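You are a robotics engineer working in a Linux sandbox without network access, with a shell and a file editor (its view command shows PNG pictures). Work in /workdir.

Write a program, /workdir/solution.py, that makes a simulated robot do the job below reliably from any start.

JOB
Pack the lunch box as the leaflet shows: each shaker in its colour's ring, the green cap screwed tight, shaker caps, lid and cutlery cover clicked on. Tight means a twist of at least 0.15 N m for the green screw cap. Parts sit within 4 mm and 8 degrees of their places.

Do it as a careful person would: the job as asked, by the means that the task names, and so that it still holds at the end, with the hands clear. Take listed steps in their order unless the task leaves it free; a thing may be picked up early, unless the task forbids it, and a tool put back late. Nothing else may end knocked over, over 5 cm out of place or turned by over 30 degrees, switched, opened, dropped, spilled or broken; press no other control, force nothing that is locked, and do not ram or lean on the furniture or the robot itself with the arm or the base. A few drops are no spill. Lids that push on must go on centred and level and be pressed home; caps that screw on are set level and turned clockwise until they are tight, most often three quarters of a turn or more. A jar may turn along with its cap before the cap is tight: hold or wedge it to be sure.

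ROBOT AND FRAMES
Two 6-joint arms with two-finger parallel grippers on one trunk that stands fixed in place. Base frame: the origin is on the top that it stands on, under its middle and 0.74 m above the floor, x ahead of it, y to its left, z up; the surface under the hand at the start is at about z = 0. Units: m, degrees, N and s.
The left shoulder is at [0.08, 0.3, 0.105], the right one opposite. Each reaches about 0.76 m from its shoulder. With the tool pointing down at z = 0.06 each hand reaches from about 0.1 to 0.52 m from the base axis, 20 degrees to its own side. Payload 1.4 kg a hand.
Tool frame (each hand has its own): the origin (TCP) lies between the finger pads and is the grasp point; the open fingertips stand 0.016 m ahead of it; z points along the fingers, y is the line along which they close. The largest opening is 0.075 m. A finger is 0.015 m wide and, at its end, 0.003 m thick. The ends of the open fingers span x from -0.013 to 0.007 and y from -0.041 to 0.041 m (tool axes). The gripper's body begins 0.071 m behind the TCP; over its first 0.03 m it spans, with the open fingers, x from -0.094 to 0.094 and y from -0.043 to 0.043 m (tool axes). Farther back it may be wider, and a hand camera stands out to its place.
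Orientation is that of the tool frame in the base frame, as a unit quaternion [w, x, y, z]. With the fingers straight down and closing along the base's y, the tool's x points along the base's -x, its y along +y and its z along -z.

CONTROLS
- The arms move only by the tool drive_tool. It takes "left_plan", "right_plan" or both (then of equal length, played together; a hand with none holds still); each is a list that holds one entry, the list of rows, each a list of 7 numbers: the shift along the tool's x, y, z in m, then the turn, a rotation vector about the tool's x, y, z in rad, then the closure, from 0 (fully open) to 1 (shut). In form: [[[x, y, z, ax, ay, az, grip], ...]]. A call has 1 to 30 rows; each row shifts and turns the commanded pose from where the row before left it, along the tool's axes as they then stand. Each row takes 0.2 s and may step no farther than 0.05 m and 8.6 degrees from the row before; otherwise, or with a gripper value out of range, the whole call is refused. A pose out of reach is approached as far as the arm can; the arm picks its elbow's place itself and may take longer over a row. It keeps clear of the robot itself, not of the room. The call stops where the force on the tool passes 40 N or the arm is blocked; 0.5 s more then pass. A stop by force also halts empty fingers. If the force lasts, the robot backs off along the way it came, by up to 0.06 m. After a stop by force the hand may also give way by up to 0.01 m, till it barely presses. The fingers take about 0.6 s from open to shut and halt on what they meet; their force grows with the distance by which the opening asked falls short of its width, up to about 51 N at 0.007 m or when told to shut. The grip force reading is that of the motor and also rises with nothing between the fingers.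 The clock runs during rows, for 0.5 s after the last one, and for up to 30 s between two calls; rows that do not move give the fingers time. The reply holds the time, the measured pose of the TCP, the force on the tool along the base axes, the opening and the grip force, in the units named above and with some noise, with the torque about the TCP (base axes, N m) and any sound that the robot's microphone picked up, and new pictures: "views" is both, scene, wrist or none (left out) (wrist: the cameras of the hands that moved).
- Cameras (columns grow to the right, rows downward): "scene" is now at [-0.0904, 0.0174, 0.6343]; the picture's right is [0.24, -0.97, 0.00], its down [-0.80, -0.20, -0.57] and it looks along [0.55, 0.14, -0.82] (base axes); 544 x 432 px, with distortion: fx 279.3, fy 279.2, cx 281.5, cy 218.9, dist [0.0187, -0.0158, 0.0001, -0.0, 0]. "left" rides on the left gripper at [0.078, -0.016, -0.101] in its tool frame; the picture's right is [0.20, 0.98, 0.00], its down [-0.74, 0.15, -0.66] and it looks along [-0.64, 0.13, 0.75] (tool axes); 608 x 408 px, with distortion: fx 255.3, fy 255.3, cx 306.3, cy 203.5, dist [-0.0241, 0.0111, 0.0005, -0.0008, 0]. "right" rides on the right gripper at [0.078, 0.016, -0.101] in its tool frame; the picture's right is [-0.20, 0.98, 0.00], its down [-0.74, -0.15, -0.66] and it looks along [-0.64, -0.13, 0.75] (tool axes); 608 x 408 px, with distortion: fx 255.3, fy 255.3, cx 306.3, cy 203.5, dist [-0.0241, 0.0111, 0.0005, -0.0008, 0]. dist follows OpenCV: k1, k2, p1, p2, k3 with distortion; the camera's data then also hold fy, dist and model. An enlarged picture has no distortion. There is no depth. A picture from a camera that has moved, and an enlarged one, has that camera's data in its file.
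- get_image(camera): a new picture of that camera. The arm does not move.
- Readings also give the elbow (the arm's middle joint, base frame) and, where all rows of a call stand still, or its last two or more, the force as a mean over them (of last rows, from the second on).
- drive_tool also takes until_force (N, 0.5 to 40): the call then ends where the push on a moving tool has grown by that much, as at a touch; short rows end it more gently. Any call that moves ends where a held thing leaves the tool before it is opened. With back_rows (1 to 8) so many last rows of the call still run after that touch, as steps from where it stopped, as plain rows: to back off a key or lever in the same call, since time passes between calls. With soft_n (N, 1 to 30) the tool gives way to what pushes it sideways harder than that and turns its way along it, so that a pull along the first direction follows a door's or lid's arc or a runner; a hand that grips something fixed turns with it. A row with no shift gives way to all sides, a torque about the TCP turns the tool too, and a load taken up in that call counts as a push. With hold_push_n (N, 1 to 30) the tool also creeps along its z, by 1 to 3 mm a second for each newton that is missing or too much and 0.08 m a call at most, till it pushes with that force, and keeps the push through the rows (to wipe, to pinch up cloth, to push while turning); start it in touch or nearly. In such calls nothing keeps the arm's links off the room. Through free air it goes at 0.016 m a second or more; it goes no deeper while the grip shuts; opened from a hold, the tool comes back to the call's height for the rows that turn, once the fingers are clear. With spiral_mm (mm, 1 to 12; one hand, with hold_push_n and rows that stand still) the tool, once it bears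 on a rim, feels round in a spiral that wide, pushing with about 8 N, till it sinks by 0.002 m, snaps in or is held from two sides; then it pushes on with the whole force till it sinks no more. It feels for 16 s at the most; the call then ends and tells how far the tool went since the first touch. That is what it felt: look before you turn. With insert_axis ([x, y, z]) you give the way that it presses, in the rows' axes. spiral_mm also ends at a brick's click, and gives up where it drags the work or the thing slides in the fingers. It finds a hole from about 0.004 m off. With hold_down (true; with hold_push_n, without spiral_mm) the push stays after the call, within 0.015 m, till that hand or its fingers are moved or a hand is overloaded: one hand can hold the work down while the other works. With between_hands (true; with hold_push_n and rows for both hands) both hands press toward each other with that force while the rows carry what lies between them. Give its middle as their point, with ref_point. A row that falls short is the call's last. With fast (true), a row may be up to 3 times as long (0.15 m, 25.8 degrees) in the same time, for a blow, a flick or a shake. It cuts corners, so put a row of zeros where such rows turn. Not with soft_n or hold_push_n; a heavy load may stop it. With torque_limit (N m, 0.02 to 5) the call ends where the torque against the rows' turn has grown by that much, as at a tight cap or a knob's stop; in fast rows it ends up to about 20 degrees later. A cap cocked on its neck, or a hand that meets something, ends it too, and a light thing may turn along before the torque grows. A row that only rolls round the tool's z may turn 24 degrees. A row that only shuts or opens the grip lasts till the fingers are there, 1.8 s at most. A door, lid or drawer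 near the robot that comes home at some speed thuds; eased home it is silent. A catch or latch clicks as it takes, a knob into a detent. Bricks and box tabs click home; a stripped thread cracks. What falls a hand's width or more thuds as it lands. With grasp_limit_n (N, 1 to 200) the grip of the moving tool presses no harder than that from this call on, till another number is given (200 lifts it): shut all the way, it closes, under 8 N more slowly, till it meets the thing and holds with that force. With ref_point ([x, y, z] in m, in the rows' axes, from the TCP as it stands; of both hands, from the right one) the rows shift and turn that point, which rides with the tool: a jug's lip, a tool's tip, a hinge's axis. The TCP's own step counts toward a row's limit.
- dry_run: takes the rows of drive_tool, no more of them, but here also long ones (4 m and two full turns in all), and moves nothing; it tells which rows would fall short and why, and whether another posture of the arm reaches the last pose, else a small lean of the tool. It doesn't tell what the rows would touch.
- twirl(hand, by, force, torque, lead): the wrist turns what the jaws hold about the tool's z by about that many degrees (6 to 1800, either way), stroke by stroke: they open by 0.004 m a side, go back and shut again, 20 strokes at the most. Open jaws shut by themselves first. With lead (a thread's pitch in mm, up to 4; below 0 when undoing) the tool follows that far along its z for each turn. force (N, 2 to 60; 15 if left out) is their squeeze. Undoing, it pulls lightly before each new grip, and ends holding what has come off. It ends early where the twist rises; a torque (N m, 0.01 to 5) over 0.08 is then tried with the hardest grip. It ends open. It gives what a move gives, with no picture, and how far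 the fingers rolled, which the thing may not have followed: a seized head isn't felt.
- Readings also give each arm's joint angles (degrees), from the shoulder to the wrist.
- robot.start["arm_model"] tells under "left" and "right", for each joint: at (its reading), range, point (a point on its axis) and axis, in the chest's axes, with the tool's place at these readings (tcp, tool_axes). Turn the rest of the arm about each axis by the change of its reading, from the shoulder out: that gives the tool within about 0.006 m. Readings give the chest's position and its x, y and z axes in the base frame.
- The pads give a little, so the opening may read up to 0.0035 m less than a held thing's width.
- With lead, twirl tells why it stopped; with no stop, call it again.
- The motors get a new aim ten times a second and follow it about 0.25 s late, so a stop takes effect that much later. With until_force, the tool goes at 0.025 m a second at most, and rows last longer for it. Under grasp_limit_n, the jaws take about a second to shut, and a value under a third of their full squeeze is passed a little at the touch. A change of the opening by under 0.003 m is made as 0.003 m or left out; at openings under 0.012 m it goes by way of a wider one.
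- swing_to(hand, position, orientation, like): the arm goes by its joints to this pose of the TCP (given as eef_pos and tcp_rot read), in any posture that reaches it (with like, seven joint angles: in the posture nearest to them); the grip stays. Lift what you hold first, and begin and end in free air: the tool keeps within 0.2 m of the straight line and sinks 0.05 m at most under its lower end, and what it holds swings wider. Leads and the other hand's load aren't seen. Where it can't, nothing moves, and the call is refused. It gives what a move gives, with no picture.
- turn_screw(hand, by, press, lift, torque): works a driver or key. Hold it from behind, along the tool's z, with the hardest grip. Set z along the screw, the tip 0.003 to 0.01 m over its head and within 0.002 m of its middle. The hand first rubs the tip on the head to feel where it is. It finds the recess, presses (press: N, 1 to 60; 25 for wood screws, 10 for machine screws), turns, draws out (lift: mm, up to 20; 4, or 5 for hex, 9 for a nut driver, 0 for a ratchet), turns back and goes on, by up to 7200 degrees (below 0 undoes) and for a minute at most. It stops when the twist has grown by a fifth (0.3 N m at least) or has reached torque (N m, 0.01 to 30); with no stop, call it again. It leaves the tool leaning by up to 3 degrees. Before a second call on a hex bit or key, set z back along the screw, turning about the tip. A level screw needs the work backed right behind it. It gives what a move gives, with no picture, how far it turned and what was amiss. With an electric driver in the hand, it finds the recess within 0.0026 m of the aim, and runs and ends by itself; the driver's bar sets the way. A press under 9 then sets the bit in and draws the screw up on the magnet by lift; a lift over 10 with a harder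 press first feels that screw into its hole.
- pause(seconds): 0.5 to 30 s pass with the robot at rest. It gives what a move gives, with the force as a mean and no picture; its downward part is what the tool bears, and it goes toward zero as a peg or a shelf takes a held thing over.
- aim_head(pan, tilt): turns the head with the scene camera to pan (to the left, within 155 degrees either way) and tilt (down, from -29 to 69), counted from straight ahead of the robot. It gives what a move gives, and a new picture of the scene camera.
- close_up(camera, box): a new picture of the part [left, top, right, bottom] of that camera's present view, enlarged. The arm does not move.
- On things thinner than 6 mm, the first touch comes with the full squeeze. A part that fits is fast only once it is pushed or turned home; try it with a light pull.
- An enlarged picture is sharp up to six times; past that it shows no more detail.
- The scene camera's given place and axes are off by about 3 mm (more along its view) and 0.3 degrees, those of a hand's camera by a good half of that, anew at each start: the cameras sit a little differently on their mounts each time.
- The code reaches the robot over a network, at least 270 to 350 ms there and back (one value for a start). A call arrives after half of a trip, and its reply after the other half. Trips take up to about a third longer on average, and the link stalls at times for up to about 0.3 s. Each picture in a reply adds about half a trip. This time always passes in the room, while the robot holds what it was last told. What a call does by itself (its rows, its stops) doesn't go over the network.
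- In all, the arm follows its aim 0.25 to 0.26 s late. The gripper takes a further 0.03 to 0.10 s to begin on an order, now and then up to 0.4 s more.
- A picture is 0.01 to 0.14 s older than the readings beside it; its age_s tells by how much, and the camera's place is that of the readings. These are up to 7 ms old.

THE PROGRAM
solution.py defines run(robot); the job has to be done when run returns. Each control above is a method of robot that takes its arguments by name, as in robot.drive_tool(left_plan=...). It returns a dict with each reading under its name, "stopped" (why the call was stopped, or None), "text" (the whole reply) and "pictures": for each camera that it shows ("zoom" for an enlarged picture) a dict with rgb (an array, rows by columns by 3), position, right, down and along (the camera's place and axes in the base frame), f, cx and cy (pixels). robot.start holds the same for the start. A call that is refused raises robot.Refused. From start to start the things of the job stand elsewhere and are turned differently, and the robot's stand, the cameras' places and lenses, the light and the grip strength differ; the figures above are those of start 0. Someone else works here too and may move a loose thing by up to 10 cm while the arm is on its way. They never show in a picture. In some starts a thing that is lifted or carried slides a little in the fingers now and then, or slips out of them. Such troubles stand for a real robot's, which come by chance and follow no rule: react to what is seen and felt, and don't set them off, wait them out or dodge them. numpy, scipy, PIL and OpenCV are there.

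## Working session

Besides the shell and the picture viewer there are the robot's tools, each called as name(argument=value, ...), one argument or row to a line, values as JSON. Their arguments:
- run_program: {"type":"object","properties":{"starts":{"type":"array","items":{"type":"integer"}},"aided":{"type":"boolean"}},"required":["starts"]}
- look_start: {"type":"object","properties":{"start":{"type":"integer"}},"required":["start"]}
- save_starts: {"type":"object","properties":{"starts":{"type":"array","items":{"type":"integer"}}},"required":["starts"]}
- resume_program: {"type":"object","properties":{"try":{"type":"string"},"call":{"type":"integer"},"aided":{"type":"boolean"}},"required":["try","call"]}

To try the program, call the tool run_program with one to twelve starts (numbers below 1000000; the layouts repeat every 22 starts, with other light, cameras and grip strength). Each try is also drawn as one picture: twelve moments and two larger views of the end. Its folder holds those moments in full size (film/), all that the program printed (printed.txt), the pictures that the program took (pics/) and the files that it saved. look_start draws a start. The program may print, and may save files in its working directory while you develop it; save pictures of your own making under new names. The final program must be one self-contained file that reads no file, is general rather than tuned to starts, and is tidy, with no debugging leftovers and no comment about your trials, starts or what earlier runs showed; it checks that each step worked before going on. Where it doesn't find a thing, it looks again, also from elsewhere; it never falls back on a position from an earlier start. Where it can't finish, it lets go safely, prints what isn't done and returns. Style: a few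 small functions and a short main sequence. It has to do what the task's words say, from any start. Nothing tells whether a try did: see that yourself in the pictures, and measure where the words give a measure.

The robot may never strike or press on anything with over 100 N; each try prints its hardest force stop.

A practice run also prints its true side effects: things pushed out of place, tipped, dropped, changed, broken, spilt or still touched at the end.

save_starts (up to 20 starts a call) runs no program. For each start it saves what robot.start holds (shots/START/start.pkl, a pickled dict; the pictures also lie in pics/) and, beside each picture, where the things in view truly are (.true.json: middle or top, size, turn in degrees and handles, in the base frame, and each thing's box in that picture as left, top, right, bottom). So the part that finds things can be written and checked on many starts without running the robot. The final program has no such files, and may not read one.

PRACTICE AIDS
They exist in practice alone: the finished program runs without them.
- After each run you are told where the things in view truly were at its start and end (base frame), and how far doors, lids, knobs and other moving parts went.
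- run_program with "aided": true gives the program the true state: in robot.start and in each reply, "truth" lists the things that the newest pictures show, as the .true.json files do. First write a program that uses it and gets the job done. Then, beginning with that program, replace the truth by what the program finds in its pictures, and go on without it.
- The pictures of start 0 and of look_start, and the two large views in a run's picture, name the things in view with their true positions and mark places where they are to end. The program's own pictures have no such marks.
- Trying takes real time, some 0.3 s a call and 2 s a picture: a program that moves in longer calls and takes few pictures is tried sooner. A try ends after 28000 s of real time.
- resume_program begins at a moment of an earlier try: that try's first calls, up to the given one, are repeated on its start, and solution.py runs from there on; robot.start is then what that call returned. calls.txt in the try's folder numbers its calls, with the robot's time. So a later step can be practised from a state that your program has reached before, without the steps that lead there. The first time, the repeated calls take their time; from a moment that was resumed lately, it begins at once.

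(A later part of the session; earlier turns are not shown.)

run_program(
  starts=[354,355,356,357,358,359,360,361,362,363],
)

```text
start 354: the program ran to its end; ended at 1811 s after 855 calls; force stops 0; side effects: none; picture: runs/061_start354/film.png
truly, at the start (base frame, m): lunch box middle [0.235, 0.328, 0.021], turned 179.0 degrees; long divider middle [0.453, 0.25, 0.024], turned -94.0 degrees; short divider middle [0.409, 0.253, 0.024], turned -94.0 degrees; ice pack middle [0.256, 0.108, 0.018], turned -172.0 degrees; frittata square middle [0.41, 0.077, 0.021], turned 55.0 degrees; frittata square middle [0.448, -0.128, 0.015], turned -24.0 degrees; orange tomato middle [0.301, -0.075, 0.012], turned 170.0 degrees; orange tomato middle [0.41, -0.034, 0.018], turned 26.0 degrees; orange tomato middle [0.228, -0.035, 0.012], turned -118.0 degrees; dressing pot middle [0.104, -0.038, 0.022], turned -5.0 degrees; salt shaker middle [0.18, 0.171, 0.022], turned 127.0 degrees; pepper shaker middle [0.335, 0.188, 0.022], turned -166.0 degrees; travel fork middle [0.374, 0.486, 0.016], turned -54.0 degrees; travel spoon middle [0.416, 0.517, 0.016], turned -54.0 degrees; green screw cap middle [0.304, 0.027, 0.008], turned -95.0 degrees; white shaker cap middle [0.09, 0.139, 0.006], turned 111.0 degrees
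truly, at the end (base frame, m): lunch box middle [0.277, 0.341, 0.021], turned -84.0 degrees; travel fork middle [0.265, 0.342, 0.063], turned -84.0 degrees; travel spoon middle [0.291, 0.343, 0.063], turned -85.0 degrees; lunch box lid middle [0.277, 0.341, 0.054], turned 96.0 degrees; cutlery cover middle [0.277, 0.341, 0.077], turned 96.0 degrees; frittata wedge middle [0.272, -0.38, 0.025], turned 0.0 degrees; serving platter middle [0.365, -0.59, 0.008], turned -90.0 degrees; frittata wedge middle [0.272, -0.3, 0.025], turned 0.0 degrees; cutlery rest middle [0.394, 0.504, 0.006], turned -54.0 degrees; frittata wedge middle [0.404, -0.38, 0.025], turned 180.0 degrees
The lunch box is packed.

start 355: the program ran to its end; ended at 1920 s after 919 calls; force stops 0; side effects: none; picture: runs/061_start355/film.png
truly, at the start (base frame, m): lunch box middle [0.219, 0.464, 0.021], turned -167.0 degrees; long divider middle [0.471, 0.482, 0.024], turned -107.0 degrees; short divider middle [0.428, 0.495, 0.024], turned -107.0 degrees; ice pack middle [0.284, 0.17, 0.018], turned -4.0 degrees; frittata square middle [0.312, 0.263, 0.015], turned -162.0 degrees; frittata square middle [0.408, 0.111, 0.015], turned 111.0 degrees; orange tomato middle [0.62, 0.237, 0.012], turned 167.0 degrees; orange tomato middle [0.394, 0.047, 0.012], turned 168.0 degrees; orange tomato middle [0.26, 0.099, 0.012], turned -144.0 degrees; dressing pot middle [0.171, 0.191, 0.022], turned 12.0 degrees; salt shaker middle [0.337, 0.332, 0.022], turned -86.0 degrees; pepper shaker middle [0.593, 0.096, 0.022], turned -176.0 degrees; travel fork middle [0.44, 0.699, 0.016], turned -74.0 degrees; travel spoon middle [0.491, 0.714, 0.016], turned -74.0 degrees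; green screw cap middle [0.165, 0.274, 0.008], turned 176.0 degrees; white shaker cap middle [0.193, 0.044, 0.006], turned 159.0 degrees
truly, at the end (base frame, m): lunch box middle [0.22, 0.485, 0.021], turned 164.0 degrees; travel fork middle [0.223, 0.497, 0.063], turned 164.0 degrees; travel spoon middle [0.216, 0.471, 0.063], turned 164.0 degrees; lunch box lid middle [0.22, 0.485, 0.054], turned -16.0 degrees; cutlery cover middle [0.22, 0.485, 0.077], turned 165.0 degrees; tomato dish middle [0.24, -0.665, 0.005], turned -90.0 degrees; serving platter middle [0.365, -0.39, 0.008], turned -90.0 degrees
The lunch box is packed.

start 356: the program ran to its end; ended at 1938 s after 902 calls; force stops 0; side effects: none; picture: runs/061_start356/film.png
truly, at the start (base frame, m): lunch box middle [0.323, -0.131, 0.021], turned -89.0 degrees; long divider middle [0.481, -0.174, 0.024], turned -83.0 degrees; short divider middle [0.437, -0.179, 0.024], turned -83.0 degrees; ice pack middle [0.291, -0.365, 0.018], turned -176.0 degrees; frittata square middle [0.414, -0.292, 0.019], turned 11.0 degrees; frittata square middle [0.343, -0.516, 0.015], turned -14.0 degrees; orange tomato middle [0.406, -0.363, 0.018], turned 130.0 degrees; orange tomato middle [0.309, -0.305, 0.012], turned -150.0 degrees; orange tomato middle [0.55, -0.412, 0.012], turned 149.0 degrees; dressing pot middle [0.104, -0.026, 0.022], turned 83.0 degrees; salt shaker middle [0.082, -0.518, 0.022], turned -61.0 degrees; pepper shaker middle [0.246, -0.465, 0.022], turned 57.0 degrees; travel fork middle [0.421, 0.079, 0.016], turned -92.0 degrees; travel spoon middle [0.474, 0.077, 0.016], turned -92.0 degrees; green screw cap middle [0.146, -0.41, 0.008], turned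 -77.0 degrees; white shaker cap middle [0.528, -0.525, 0.006], turned -170.0 degrees
truly, at the end (base frame, m): lunch box middle [0.323, -0.132, 0.021], turned -89.0 degrees; travel fork middle [0.31, -0.132, 0.063], turned -89.0 degrees; travel spoon middle [0.337, -0.134, 0.063], turned -89.0 degrees; lunch box lid middle [0.323, -0.132, 0.054], turned -89.0 degrees; cutlery cover middle [0.323, -0.132, 0.077], turned 91.0 degrees; frittata wedge middle [0.272, -0.62, 0.025], turned 0.0 degrees; green gift box right back ear middle [0.282, 0.736, 0.002], turned to 0.0 degrees (shut 90.0, open 0.0); frittata wedge middle [0.272, -0.78, 0.025], turned 0.0 degrees; frittata board middle [0.338, -0.7, 0.006], turned -90.0 degrees
truly, parts that move: green gift box right inner wall turns from 90 (shut) to 0 (open) degrees: 0 at the start, 0 to 0 on the way, 0 at the end; green gift box right wall top turns from 90 (shut) to 0 (open) degrees: 0 at the start, 0 to 0 on the way, 0 at the end; green gift box right outer wall turns from 90 (shut) to 0 (open) degrees: -0 at the start, -0 to -0 on the way, -0 at the end; green gift box right back ear turns from 90 (shut) to 0 (open) degrees: 0 at the start, 0 to 0 on the way, 0 at the end
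Trouble: the right hand cannot get there with the lid
The lunch box is packed.

start 357: the program ran to its end; ended at 1800 s after 851 calls; force stops 0; side effects: none; picture: runs/061_start357/film.png
truly, at the start (base frame, m): lunch box middle [0.243, 0.207, 0.021], turned 177.0 degrees; long divider middle [0.453, 0.167, 0.024], turned -108.0 degrees; short divider middle [0.411, 0.181, 0.024], turned -108.0 degrees; ice pack middle [0.181, -0.206, 0.018], turned 17.0 degrees; frittata square middle [0.39, -0.093, 0.021], turned -72.0 degrees; frittata square middle [0.28, 0.02, 0.015], turned -88.0 degrees; orange tomato middle [0.331, -0.074, 0.012], turned 92.0 degrees; orange tomato middle [0.322, -0.122, 0.012], turned -72.0 degrees; orange tomato middle [0.105, -0.084, 0.012], turned 172.0 degrees; dressing pot middle [0.35, -0.192, 0.022], turned 160.0 degrees; salt shaker middle [0.226, 0.005, 0.022], turned 175.0 degrees; pepper shaker middle [0.245, -0.049, 0.022], turned -59.0 degrees; travel fork middle [0.352, 0.407, 0.016], turned -122.0 degrees; travel spoon middle [0.396, 0.379, 0.016], turned -122.0 degrees; green screw cap middle [0.356, 0.049, 0.008], turned 171.0 degrees; white shaker cap middle [0.434, -0.218, 0.006], turned 10.0 degrees
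truly, at the end (base frame, m): lunch box middle [0.249, 0.17, 0.021], turned -135.0 degrees; travel fork middle [0.24, 0.18, 0.063], turned -135.0 degrees; travel spoon middle [0.258, 0.161, 0.063], turned -135.0 degrees; lunch box lid middle [0.249, 0.17, 0.054], turned 45.0 degrees; cutlery cover middle [0.249, 0.17, 0.077], turned 46.0 degrees; frittata wedge middle [0.272, -0.48, 0.025], turned 0.0 degrees; frittata wedge middle [0.272, -0.4, 0.025], turned 0.0 degrees; frittata wedge middle [0.404, -0.48, 0.025], turned 180.0 degrees; frittata wedge middle [0.272, -0.32, 0.025], turned 0.0 degrees; frittata board middle [0.338, -0.4, 0.006], turned -90.0 degrees; serving platter middle [0.365, -0.69, 0.008], turned -90.0 degrees; frittata wedge middle [0.404, -0.4, 0.025], turned 180.0 degrees; pepper tin middle [0.16, 0.845, 0.009], turned 4.0 degrees; cutlery rest middle [0.375, 0.395, 0.006], turned -122.0 degrees
The lunch box is packed.

start 358: the program ran to its end; ended at 1702 s after 800 calls; force stops 0; side effects: none; picture: runs/061_start358/film.png
truly, at the start (base frame, m): lunch box middle [0.251, 0.362, 0.021], turned 132.0 degrees; long divider middle [0.483, 0.363, 0.024], turned -84.0 degrees; short divider middle [0.439, 0.358, 0.024], turned -84.0 degrees; ice pack middle [0.172, 0.15, 0.018], turned -169.0 degrees; frittata square middle [0.381, 0.096, 0.021], turned -40.0 degrees; frittata square middle [0.463, -0.032, 0.015], turned 157.0 degrees; orange tomato middle [0.469, 0.131, 0.018], turned 25.0 degrees; orange tomato middle [0.644, 0.079, 0.012], turned -162.0 degrees; orange tomato middle [0.425, 0.237, 0.012], turned -26.0 degrees; dressing pot middle [0.285, -0.048, 0.022], turned 94.0 degrees; salt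 shaker middle [0.063, 0.064, 0.022], turned 171.0 degrees; pepper shaker middle [0.124, -0.032, 0.022], turned -144.0 degrees; travel fork middle [0.416, 0.583, 0.016], turned -87.0 degrees; travel spoon middle [0.469, 0.586, 0.016], turned -87.0 degrees; green screw cap middle [0.332, 0.19, 0.008], turned -88.0 degrees; white shaker cap middle [0.275, 0.078, 0.006], turned -115.0 degrees
truly, at the end (base frame, m): lunch box middle [0.261, 0.381, 0.021], turned 122.0 degrees; travel fork middle [0.271, 0.388, 0.063], turned 122.0 degrees; travel spoon middle [0.252, 0.374, 0.063], turned 122.0 degrees; lunch box lid middle [0.261, 0.381, 0.054], turned 122.0 degrees; cutlery cover middle [0.261, 0.381, 0.077], turned -58.0 degrees; tomato dish middle [0.24, -0.765, 0.005], turned -90.0 degrees; serving platter middle [0.365, -0.49, 0.008], turned -90.0 degrees
The lunch box is packed.

start 359: the program ran to its end; ended at 1865 s after 857 calls; force stops 0; side effects: none; picture: runs/061_start359/film.png
truly, at the start (base frame, m): lunch box middle [0.3, 0.132, 0.021], turned -91.0 degrees; long divider middle [0.487, 0.163, 0.024], turned -77.0 degrees; short divider middle [0.444, 0.153, 0.024], turned -77.0 degrees; ice pack middle [0.315, -0.055, 0.018], turned -90.0 degrees; frittata square middle [0.431, -0.011, 0.019], turned 37.0 degrees; frittata square middle [0.25, -0.063, 0.015], turned -98.0 degrees; orange tomato middle [0.576, -0.112, 0.012], turned -27.0 degrees; orange tomato middle [0.508, -0.128, 0.018], turned -76.0 degrees; orange tomato middle [0.362, -0.218, 0.012], turned -68.0 degrees; dressing pot middle [0.136, 0.048, 0.022], turned -99.0 degrees; salt shaker middle [0.252, -0.143, 0.022], turned 76.0 degrees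; pepper shaker middle [0.542, -0.226, 0.022], turned -44.0 degrees; travel fork middle [0.428, 0.376, 0.016], turned -69.0 degrees; travel spoon middle [0.478, 0.395, 0.016], turned -69.0 degrees; green screw cap middle [0.148, 0.175, 0.008], turned -144.0 degrees; white shaker cap middle [0.114, -0.156, 0.006], turned -32.0 degrees
truly, at the end (base frame, m): lunch box middle [0.294, 0.132, 0.021], turned -92.0 degrees; travel fork middle [0.279, 0.131, 0.063], turned -92.0 degrees; travel spoon middle [0.306, 0.131, 0.063], turned -92.0 degrees; lunch box lid middle [0.294, 0.132, 0.054], turned 89.0 degrees; cutlery cover middle [0.294, 0.132, 0.077], turned 89.0 degrees; frittata wedge middle [0.272, -0.48, 0.025], turned 0.0 degrees; frittata wedge middle [0.272, -0.4, 0.025], turned 0.0 degrees; frittata wedge middle [0.404, -0.48, 0.025], turned 180.0 degrees; serving platter middle [0.365, -0.69, 0.008], turned -90.0 degrees; frittata board middle [0.338, -0.4, 0.006], turned -90.0 degrees; frittata wedge middle [0.272, -0.32, 0.025], turned 0.0 degrees; pepper tin middle [0.16, 0.845, 0.009], turned 4.0 degrees; frittata wedge middle [0.404, -0.4, 0.025], turned 180.0 degrees
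Trouble: the left hand cannot get there with the frittata 2
Trouble: the right hand cannot get there with the pepper shaker
The lunch box is packed.

start 360: the program ran to its end; ended at 1813 s after 850 calls; force stops 0; side effects: none; picture: runs/061_start360/film.png
truly, at the start (base frame, m): lunch box middle [0.312, 0.055, 0.021], turned -90.0 degrees; long divider middle [0.486, 0.061, 0.024], turned -88.0 degrees; short divider middle [0.442, 0.06, 0.024], turned -88.0 degrees; ice pack middle [0.592, -0.343, 0.018], turned -111.0 degrees; frittata square middle [0.387, -0.344, 0.015], turned 108.0 degrees; frittata square middle [0.273, -0.116, 0.015], turned 112.0 degrees; orange tomato middle [0.484, -0.314, 0.012], turned -17.0 degrees; orange tomato middle [0.326, -0.242, 0.012], turned 84.0 degrees; orange tomato middle [0.224, -0.197, 0.012], turned 118.0 degrees; dressing pot middle [0.175, 0.123, 0.022], turned -97.0 degrees; salt shaker middle [0.186, -0.111, 0.022], turned 106.0 degrees; pepper shaker middle [0.249, -0.264, 0.022], turned -56.0 degrees; travel fork middle [0.43, 0.309, 0.016], turned -99.0 degrees; travel spoon middle [0.482, 0.301, 0.016], turned -99.0 degrees; green screw cap middle [0.255, -0.335, 0.008], turned 165.0 degrees; white shaker cap middle [0.175, -0.171, 0.006], turned 20.0 degrees
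truly, at the end (base frame, m): lunch box middle [0.311, 0.057, 0.021], turned -95.0 degrees; travel fork middle [0.297, 0.058, 0.063], turned -95.0 degrees; travel spoon middle [0.322, 0.055, 0.063], turned -93.0 degrees; lunch box lid middle [0.311, 0.057, 0.054], turned -95.0 degrees; cutlery cover middle [0.311, 0.057, 0.077], turned 86.0 degrees; pepper tin middle [0.16, 0.745, 0.009], turned 4.0 degrees; frittata wedge middle [0.272, -0.42, 0.025], turned 0.0 degrees; frittata board middle [0.338, -0.5, 0.006], turned -90.0 degrees; frittata wedge middle [0.404, -0.58, 0.025], turned 180.0 degrees; frittata wedge middle [0.404, -0.5, 0.025], turned 180.0 degrees; frittata wedge middle [0.404, -0.42, 0.025], turned 180.0 degrees
Trouble: the right hand cannot get there with the ice pack
The lunch box is packed.

start 361: the program ran to its end; ended at 1840 s after 849 calls; force stops 0; side effects: none; picture: runs/061_start361/film.png
truly, at the start (base frame, m): lunch box middle [0.302, 0.268, 0.021], turned -90.0 degrees; long divider middle [0.459, 0.253, 0.024], turned -94.0 degrees; short divider middle [0.415, 0.256, 0.024], turned -94.0 degrees; ice pack middle [0.126, -0.133, 0.018], turned 95.0 degrees; frittata square middle [0.306, -0.04, 0.015], turned 69.0 degrees; frittata square middle [0.389, -0.046, 0.021], turned -124.0 degrees; orange tomato middle [0.475, 0.117, 0.012], turned 4.0 degrees; orange tomato middle [0.244, 0.095, 0.012], turned 142.0 degrees; orange tomato middle [0.278, -0.147, 0.012], turned -122.0 degrees; dressing pot middle [0.149, 0.156, 0.022], turned -137.0 degrees; salt shaker middle [0.092, 0.092, 0.022], turned -87.0 degrees; pepper shaker middle [0.619, 0.02, 0.022], turned -162.0 degrees; travel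 fork middle [0.401, 0.498, 0.016], turned -68.0 degrees; travel spoon middle [0.45, 0.517, 0.016], turned -68.0 degrees; green screw cap middle [0.326, 0.059, 0.008], turned 21.0 degrees; white shaker cap middle [0.1, -0.023, 0.006], turned -53.0 degrees
truly, at the end (base frame, m): lunch box middle [0.298, 0.267, 0.021], turned -90.0 degrees; travel fork middle [0.285, 0.27, 0.063], turned -90.0 degrees; travel spoon middle [0.31, 0.267, 0.063], turned -90.0 degrees; lunch box lid middle [0.298, 0.267, 0.054], turned 90.0 degrees; cutlery cover middle [0.298, 0.267, 0.077], turned 90.0 degrees; frittata wedge middle [0.272, -0.38, 0.025], turned 0.0 degrees; serving platter middle [0.365, -0.59, 0.008], turned -90.0 degrees; frittata wedge middle [0.272, -0.3, 0.025], turned 0.0 degrees; frittata wedge middle [0.404, -0.38, 0.025], turned 180.0 degrees; cutlery rest middle [0.424, 0.51, 0.006], turned -68.0 degrees; frittata board middle [0.338, -0.3, 0.006], turned -90.0 degrees
truly, parts that move: green gift box right inner wall turns from 90 (shut) to 0 (open) degrees: 0 at the start, 0 to 0 on the way, 0 at the end
The lunch box is packed.

start 362: the program ran to its end; ended at 1883 s after 847 calls; force stops 0; side effects: none; picture: runs/061_start362/film.png
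truly, at the start (base frame, m): lunch box middle [0.292, 0.152, 0.021], turned -89.0 degrees; long divider middle [0.502, 0.14, 0.024], turned -84.0 degrees; short divider middle [0.458, 0.135, 0.024], turned -84.0 degrees; ice pack middle [0.277, -0.083, 0.018], turned -99.0 degrees; frittata square middle [0.562, -0.211, 0.015], turned -156.0 degrees; frittata square middle [0.41, 0.046, 0.015], turned -3.0 degrees; orange tomato middle [0.077, 0.041, 0.012], turned -155.0 degrees; orange tomato middle [0.507, -0.044, 0.018], turned -38.0 degrees; orange tomato middle [0.43, -0.238, 0.012], turned 21.0 degrees; dressing pot middle [0.117, -0.108, 0.022], turned 65.0 degrees; salt shaker middle [0.159, 0.146, 0.022], turned 16.0 degrees; pepper shaker middle [0.282, -0.004, 0.022], turned 26.0 degrees; travel fork middle [0.454, 0.36, 0.016], turned -85.0 degrees; travel spoon middle [0.506, 0.365, 0.016], turned -85.0 degrees; green screw cap middle [0.17, -0.206, 0.008], turned -71.0 degrees; white shaker cap middle [0.231, -0.234, 0.006], turned -77.0 degrees
truly, at the end (base frame, m): lunch box middle [0.29, 0.152, 0.021], turned -89.0 degrees; travel fork middle [0.277, 0.151, 0.063], turned -89.0 degrees; travel spoon middle [0.304, 0.151, 0.063], turned -89.0 degrees; lunch box lid middle [0.29, 0.152, 0.054], turned 91.0 degrees; cutlery cover middle [0.29, 0.152, 0.077], turned -89.0 degrees; frittata wedge middle [0.272, -0.48, 0.025], turned 0.0 degrees; frittata wedge middle [0.272, -0.4, 0.025], turned 0.0 degrees; frittata wedge middle [0.404, -0.48, 0.025], turned 180.0 degrees; frittata wedge middle [0.272, -0.32, 0.025], turned 0.0 degrees; frittata board middle [0.338, -0.4, 0.006], turned -90.0 degrees; serving platter middle [0.365, -0.69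, 0.008], turned -90.0 degrees; frittata wedge middle [0.404, -0.4, 0.025], turned 180.0 degrees; pepper tin middle [0.16, 0.845, 0.009], turned 4.0 degrees
Trouble: the left arm was stopped: stopped in row 13 (left hand): the held thing left the tool; the commanded pose is now the measured one
The lunch box is packed.

start 363: the program ran to its end; ended at 2006 s after 939 calls; force stops 0; side effects: none; picture: runs/061_start363/film.png
truly, at the start (base frame, m): lunch box middle [0.305, 0.039, 0.021], turned -93.0 degrees; long divider middle [0.492, 0.08, 0.024], turned -85.0 degrees; short divider middle [0.448, 0.076, 0.024], turned -85.0 degrees; ice pack middle [0.13, -0.087, 0.018], turned 91.0 degrees; frittata square middle [0.233, -0.154, 0.015], turned 39.0 degrees; frittata square middle [0.371, -0.177, 0.021], turned 88.0 degrees; orange tomato middle [0.616, -0.272, 0.012], turned 40.0 degrees; orange tomato middle [0.286, -0.221, 0.012], turned 77.0 degrees; orange tomato middle [0.418, -0.24, 0.018], turned 146.0 degrees; dressing pot middle [0.152, 0.072, 0.022], turned 98.0 degrees; salt shaker middle [0.315, -0.134, 0.022], turned 76.0 degrees; pepper shaker middle [0.55, -0.279, 0.022], turned -56.0 degrees; travel fork middle [0.429, 0.279, 0.016], turned -92.0 degrees; travel spoon middle [0.482, 0.278, 0.016], turned -92.0 degrees; green screw cap middle [0.202, -0.31, 0.008], turned 2.0 degrees; white shaker cap middle [0.269, -0.321, 0.006], turned 24.0 degrees
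truly, at the end (base frame, m): lunch box middle [0.306, 0.04, 0.021], turned -92.0 degrees; travel fork middle [0.292, 0.041, 0.063], turned -91.0 degrees; travel spoon middle [0.319, 0.039, 0.063], turned -92.0 degrees; lunch box lid middle [0.306, 0.04, 0.054], turned 88.0 degrees; cutlery cover middle [0.306, 0.04, 0.077], turned -91.0 degrees; frittata wedge middle [0.272, -0.58, 0.025], turned 0.0 degrees; frittata wedge middle [0.272, -0.5, 0.025], turned 0.0 degrees; frittata wedge middle [0.272, -0.42, 0.025], turned 0.0 degrees; pepper tin middle [0.16, 0.745, 0.009], turned 4.0 degrees; frittata board middle [0.338, -0.5, 0.006], turned -90.0 degrees; frittata wedge middle [0.404, -0.58, 0.025], turned 180.0 degrees; frittata wedge middle [0.404, -0.5, 0.025], turned 180.0 degrees; frittata wedge middle [0.404, -0.42, 0.025], turned 180.0 degrees; green gift box right inner wall middle [0.198, 0.856, 0.002], turned to 0.0 degrees (shut 90.0, open 0.0)
truly, parts that move: green gift box right inner wall turns from 90 (shut) to 0 (open) degrees: 0 at the start, 0 to 0 on the way, 0 at the end
Trouble: the black cap is not where it was
Trouble: the ice pack does not sit right
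The lunch box is packed.
```

```bash
cd /workdir; cmp solution.py tmp/solution_061.py && echo same; rm -f tmp/v0.png tmp/v1.png tmp/v2.png; python3 dev/ver.py 061; ls -la tmp/v?.png; cat dev/meas.py | head -40
```

```text
same
061_start354 ['727', '847']
061_start355 ['721', '906']
061_start356 ['662', '679', '893']
061_start357 ['752', '868']
061_start358 ['702', '819']
061_start359 ['753', '880']
061_start360 ['751', '869']
061_start361 ['744', '865']
061_start362 ['710', '744', '746', '868']
061_start363 ['792', '840', '958']
-rw-r--r-- 1 agent agent 2887721 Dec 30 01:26 tmp/v0.png
-rw-r--r-- 1 agent agent 2920072 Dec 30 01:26 tmp/v1.png
"""meas.py RUN: offsets of the contents from their places, measured in the head's close-up before the lid."""
import sys; sys.path.insert(0,'/workdir/dev')
from lib import *
HINT={a.split(':')[0]:[float(x) for x in a.split(':')[1].split(',')] for a in sys.argv[2:]}
for d in sorted(glob.glob('/workdir/runs/%s_start*'%sys.argv[1]),key=lambda s:int(s.split('start')[1])):
    if HINT and d.split('start')[1] not in HINT: continue
    fs=sorted(glob.glob(d+'/pics/*.png'),key=lambda f:int(os.path.basename(f).split('_')[0]))
    hz=[b for a,b in zip(fs,fs[1:]) if a.endswith('_scene.png') and b.endswith('_zoom.png') and int(os.path.basename(b).split('_')[0])>400]
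    best=None
    for z in hz:
        v=View(load_pic(z)); mid=v.at_height(v.size/2,20)
        if v.focal[0]<700: continue
        res=[]
        for at in [a for _,a,_ in search([v],BOX,0,mid[:2],80)[:2]]+[pose((*HINT[k][:2],0),(0,0,HINT[k][2])) for k in HINT if d.endswith('start'+k)]:
            for flip in (0,180):
                b=Fit([v],BOX.solids[:1],at@turn(z=flip),(6,6,3,.3,.3,3),10,most=1500).pose
                P={'box':b}
                for s in STEPS[:14]: P[s.part]=P[s.base]@s.offset
                bodies=lambda *but:[(THINGS[n].solids,p) for n,p in P.items() if n not in but]
                solids=BOX.solids+[Solid('white',carried(s.offset,THINGS[s.part].solids[0].points)) for s in STEPS[:2]]
                f=Fit([v],solids,b,(2,2,3,.4,.4,1),3,bodies('box','long divider','short divider'),most=2500); P={'box':f.pose}
                for s in STEPS[:14]: P[s.part]=P[s.base]@s.offset
                out=[]
                for s in STEPS[2:14]:
                    if s.finish is seat: continue
                    k=THINGS[s.part]; g=Fit([v],k.solids,P[s.part],(3,3,.1,0,0,4*bool(k.period)),5,bodies(s.part))
                    o=twist(inv(P[s.part])@g.pose); out.append((s.part,g.score,o))
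                res.append((np.mean([s for _,s,_ in out]),f.score,out))
        if res:
            r=max(res,key=lambda r:r[0])
            if r[0]>0.5: best=r
    if best is None: print(d,'none'); continue
    print(d.split('/')[-1],'%.2f'%best[1],' | '.join('%s %.1f%s%s'%(n.replace('frittata ','F').replace('tomato ','T').replace(' cap','').replace(' pack',''),norm(o[:2]),'/%.0f°'%o[5] if THINGS[n].period else '','?' if s<0.6 else '') for n,s,o in best[2]))
```

```bash
cd /workdir/tmp/w; time timeout 550 python3 ../../dev/meas.py 061 2>&1 | cut -c1-260 | tail -40
```

```text
061_start354 0.88 F1 0.7/-0° | F2 1.0/1° | ice 1.0/-0° | T1 0.9 | T2 0.9 | T3 0.9 | black 0.7 | white 0.6 | green 0.6
/workdir/runs/061_start355 none
061_start356 0.88 F1 1.2/-0° | F2 1.2/0° | ice 1.1/0° | T1 0.3 | T2 0.6 | T3 0.3 | black 0.3 | white 1.5 | green 1.4
061_start357 0.94 F1 0.6/0° | F2 0.6/1° | ice 0.2/-0° | T1 0.8 | T2 0.9 | T3 0.4 | black 1.1 | white 0.9 | green 0.5
061_start358 0.86 F1 0.3/0° | F2 1.8/-1° | ice 0.6/-0° | T1 0.8 | T2 1.2 | T3 1.6 | black 0.4 | white 0.2 | green 0.4
061_start359 0.88 F1 1.0/-0° | F2 3.0/-1° | ice 1.3/-0° | T1 0.3 | T2 0.6 | T3 0.9 | black 0.1 | white 0.5 | green 0.7
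061_start360 0.86 F1 1.5/-0° | F2 1.6/-1° | ice 0.6/0° | T1 0.2 | T2 0.9 | T3 0.1 | black 0.6 | white 0.3 | green 0.8
061_start361 0.89 F1 1.2/-0° | F2 1.2/0° | ice 2.2/-0° | T1 1.0 | T2 0.8 | T3 0.8 | black 1.0 | white 0.6 | green 0.4
061_start362 0.89 F1 0.9/-0° | F2 2.4/-0° | ice 1.3/0° | T1 0.3 | T2 1.0 | T3 1.1 | black 0.9 | white 0.5 | green 0.8
061_start363 0.89 F1 0.6/-0° | F2 1.6/-1° | ice 0.8/-0° | T1 0.7 | T2 0.7 | T3 0.6 | black 0.6 | white 0.2 | green 1.1
real	0m24.488s
user	0m24.325s
sys	0m0.072s
```

View /workdir/tmp/v0.png

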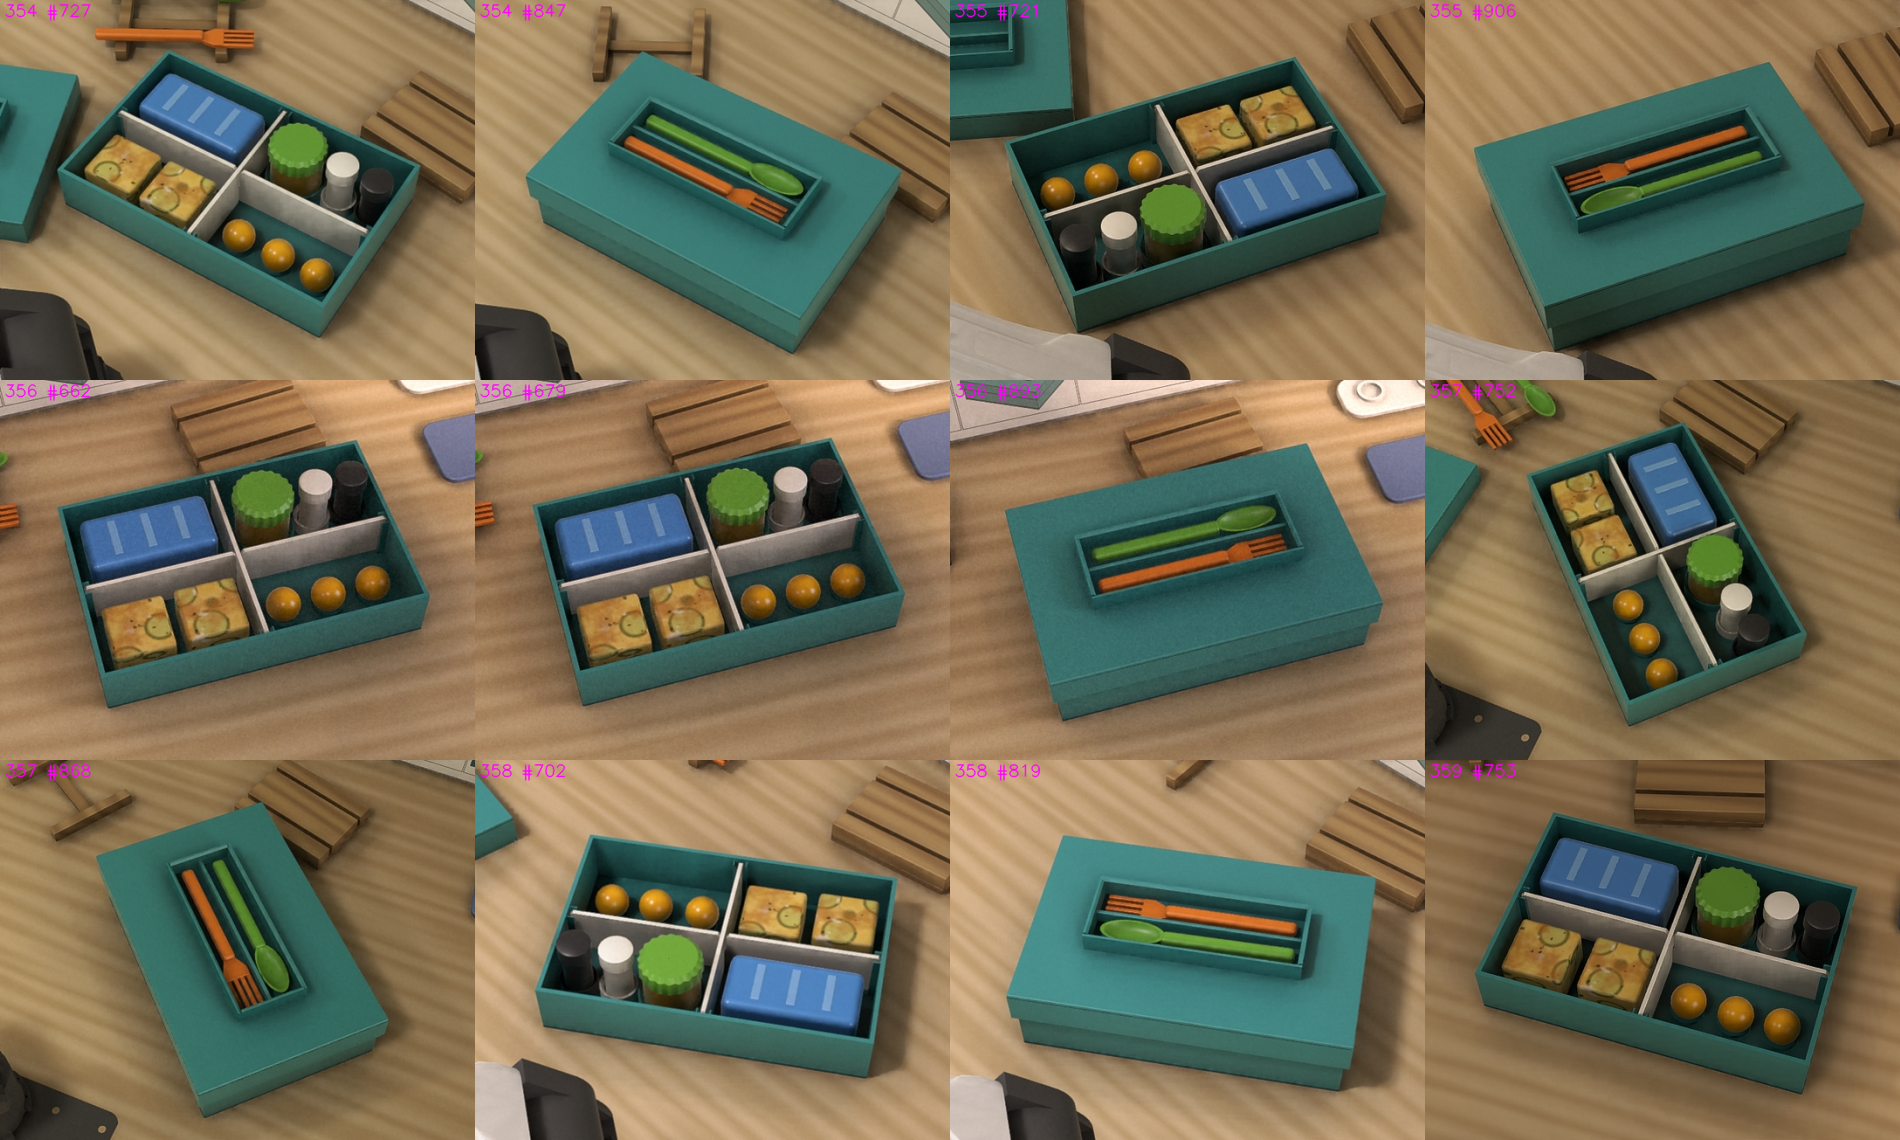

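View /workdir/tmp/v1.png

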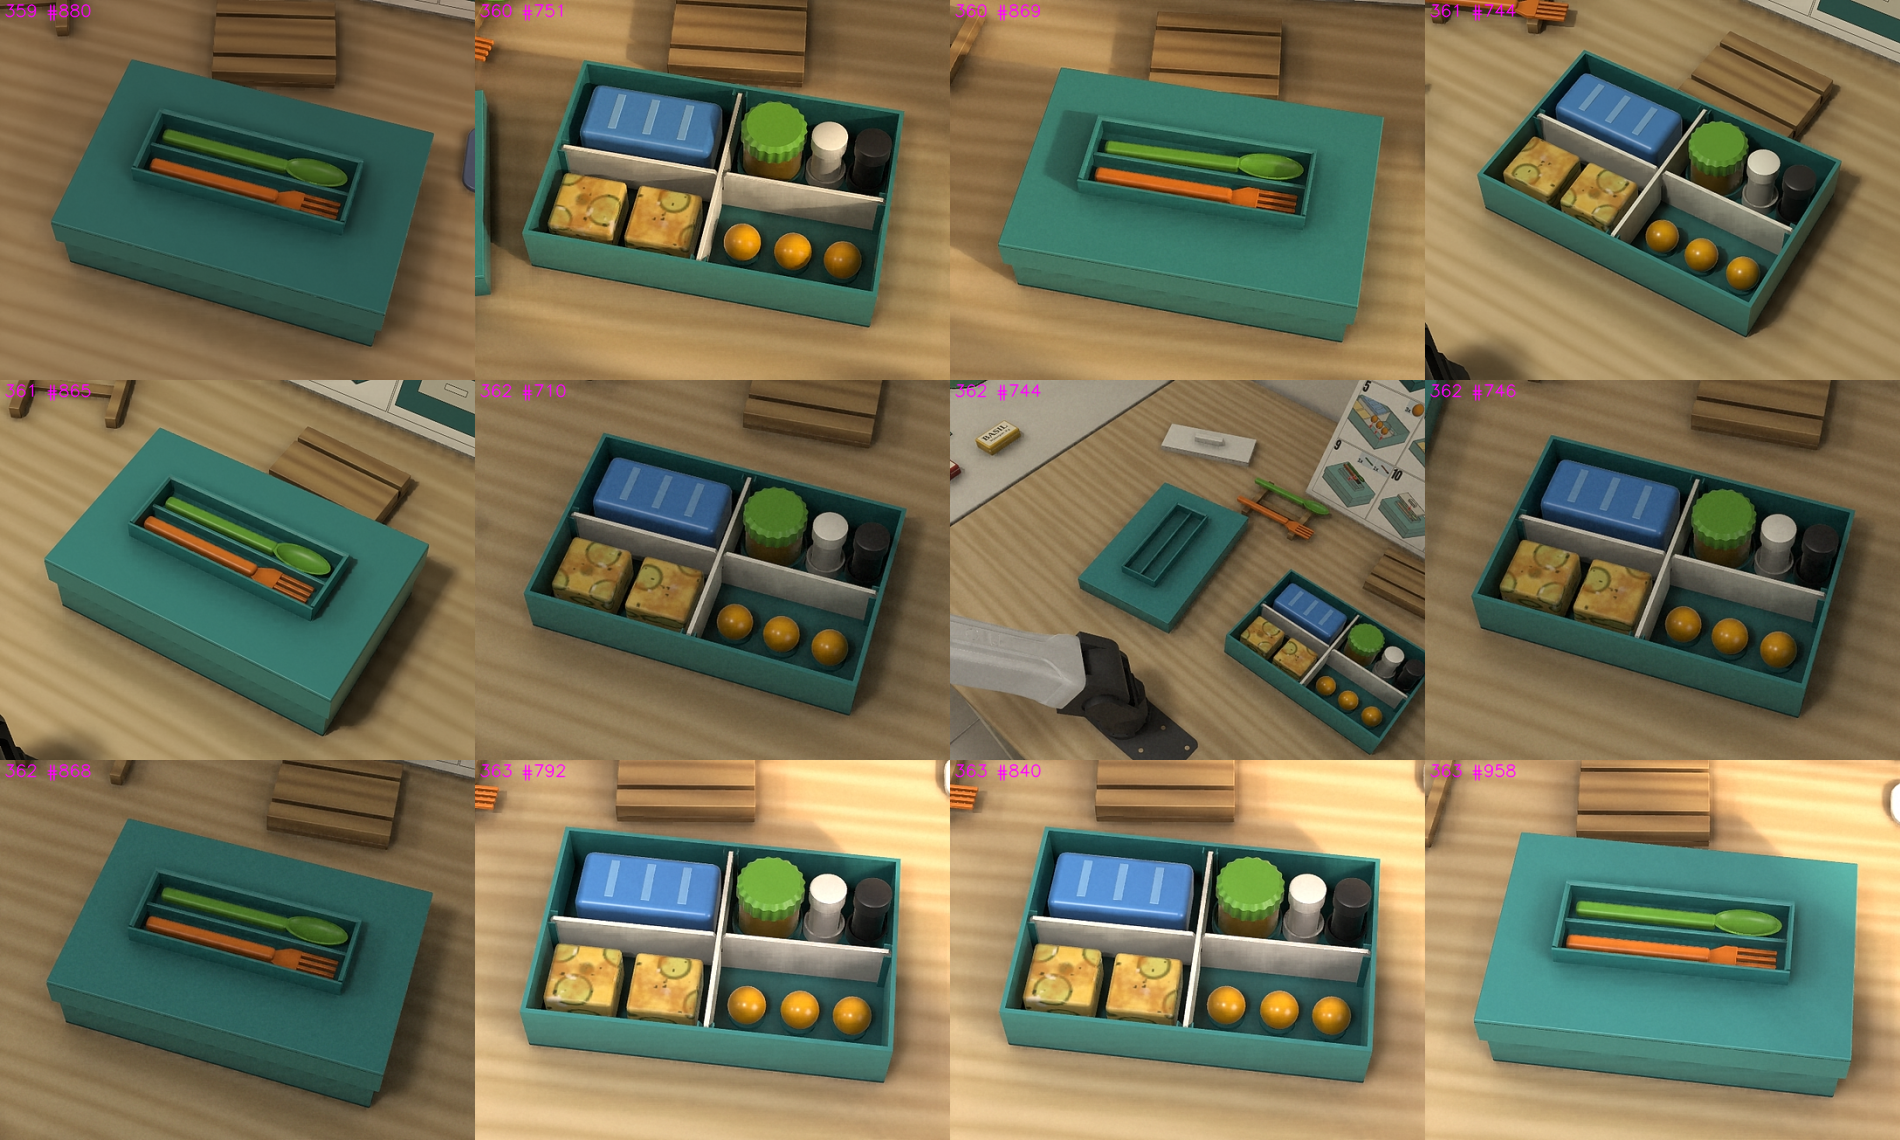

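```bash
cd /workdir/tmp/w; timeout 100 python3 ../../dev/meas.py 061 355:220,485,164 2>&1 | cut -c1-260; cd /workdir; for s in 354 355 356 357 358 359 360 361 362 363; do echo "$s: $(grep -c -i 'thud' runs/061_start$s/calls.txt) thuds, $(grep -c -i 'left the tool' runs/061_start$s/calls.txt) left, $(grep -c -i 'twirl' runs/061_start$s/calls.txt) twirl"; done; head -c 600 runs/061_start362/calls.txt; grep -n -i "left the tool" runs/061_start362/calls.txt | cut -c1-250; grep -n -i "start [0-9]\|trial\|debug\|earlier run\|open(" solution.py | head
```

```text
061_start355 0.87 F1 0.7/0° | F2 0.8/0° | ice 1.3/-0° | T1 0.5 | T2 0.9 | T3 0.1 | black 0.4? | white 0.6 | green 0.2
354: 0 thuds, 0 left, 0 twirl
355: 0 thuds, 0 left, 0 twirl
356: 0 thuds, 0 left, 0 twirl
357: 0 thuds, 0 left, 0 twirl
358: 0 thuds, 0 left, 0 twirl
359: 0 thuds, 0 left, 0 twirl
360: 0 thuds, 0 left, 0 twirl
361: 0 thuds, 0 left, 0 twirl
362: 0 thuds, 0 left, 0 twirl
363: 0 thuds, 0 left, 0 twirl
1 0.9 s swing_to
2 7.8 s drive_tool
3 10.1 s drive_tool
4 11.1 s swing_to
5 18.1 s drive_tool
6 20.4 s drive_tool
7 22.8 s aim_head
8 23.3 s close_up
9 23.8 s close_up
10 25.7 s aim_head
11 26.2 s close_up
12 26.7 s close_up
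13 28.6 s aim_head
14 29.1 s close_up
15 29.6 s close_up
16 32.1 s aim_head
17 32.6 s close_up
18 33.2 s close_up
19 35.1 s aim_head
20 35.7 s close_up
21 36.1 s close_up
22 37.9 s aim_head
23 38.4 s close_up
24 38.9 s close_up
25 48.6 s swing_to
26 54.0 s drive_tool
27 55.2 s swing_to
28 60.6 s drive_tool
29 61.7 s swing_to
30 66.7 s drive_tool
31 67.1 s get_image
32 71.6
```

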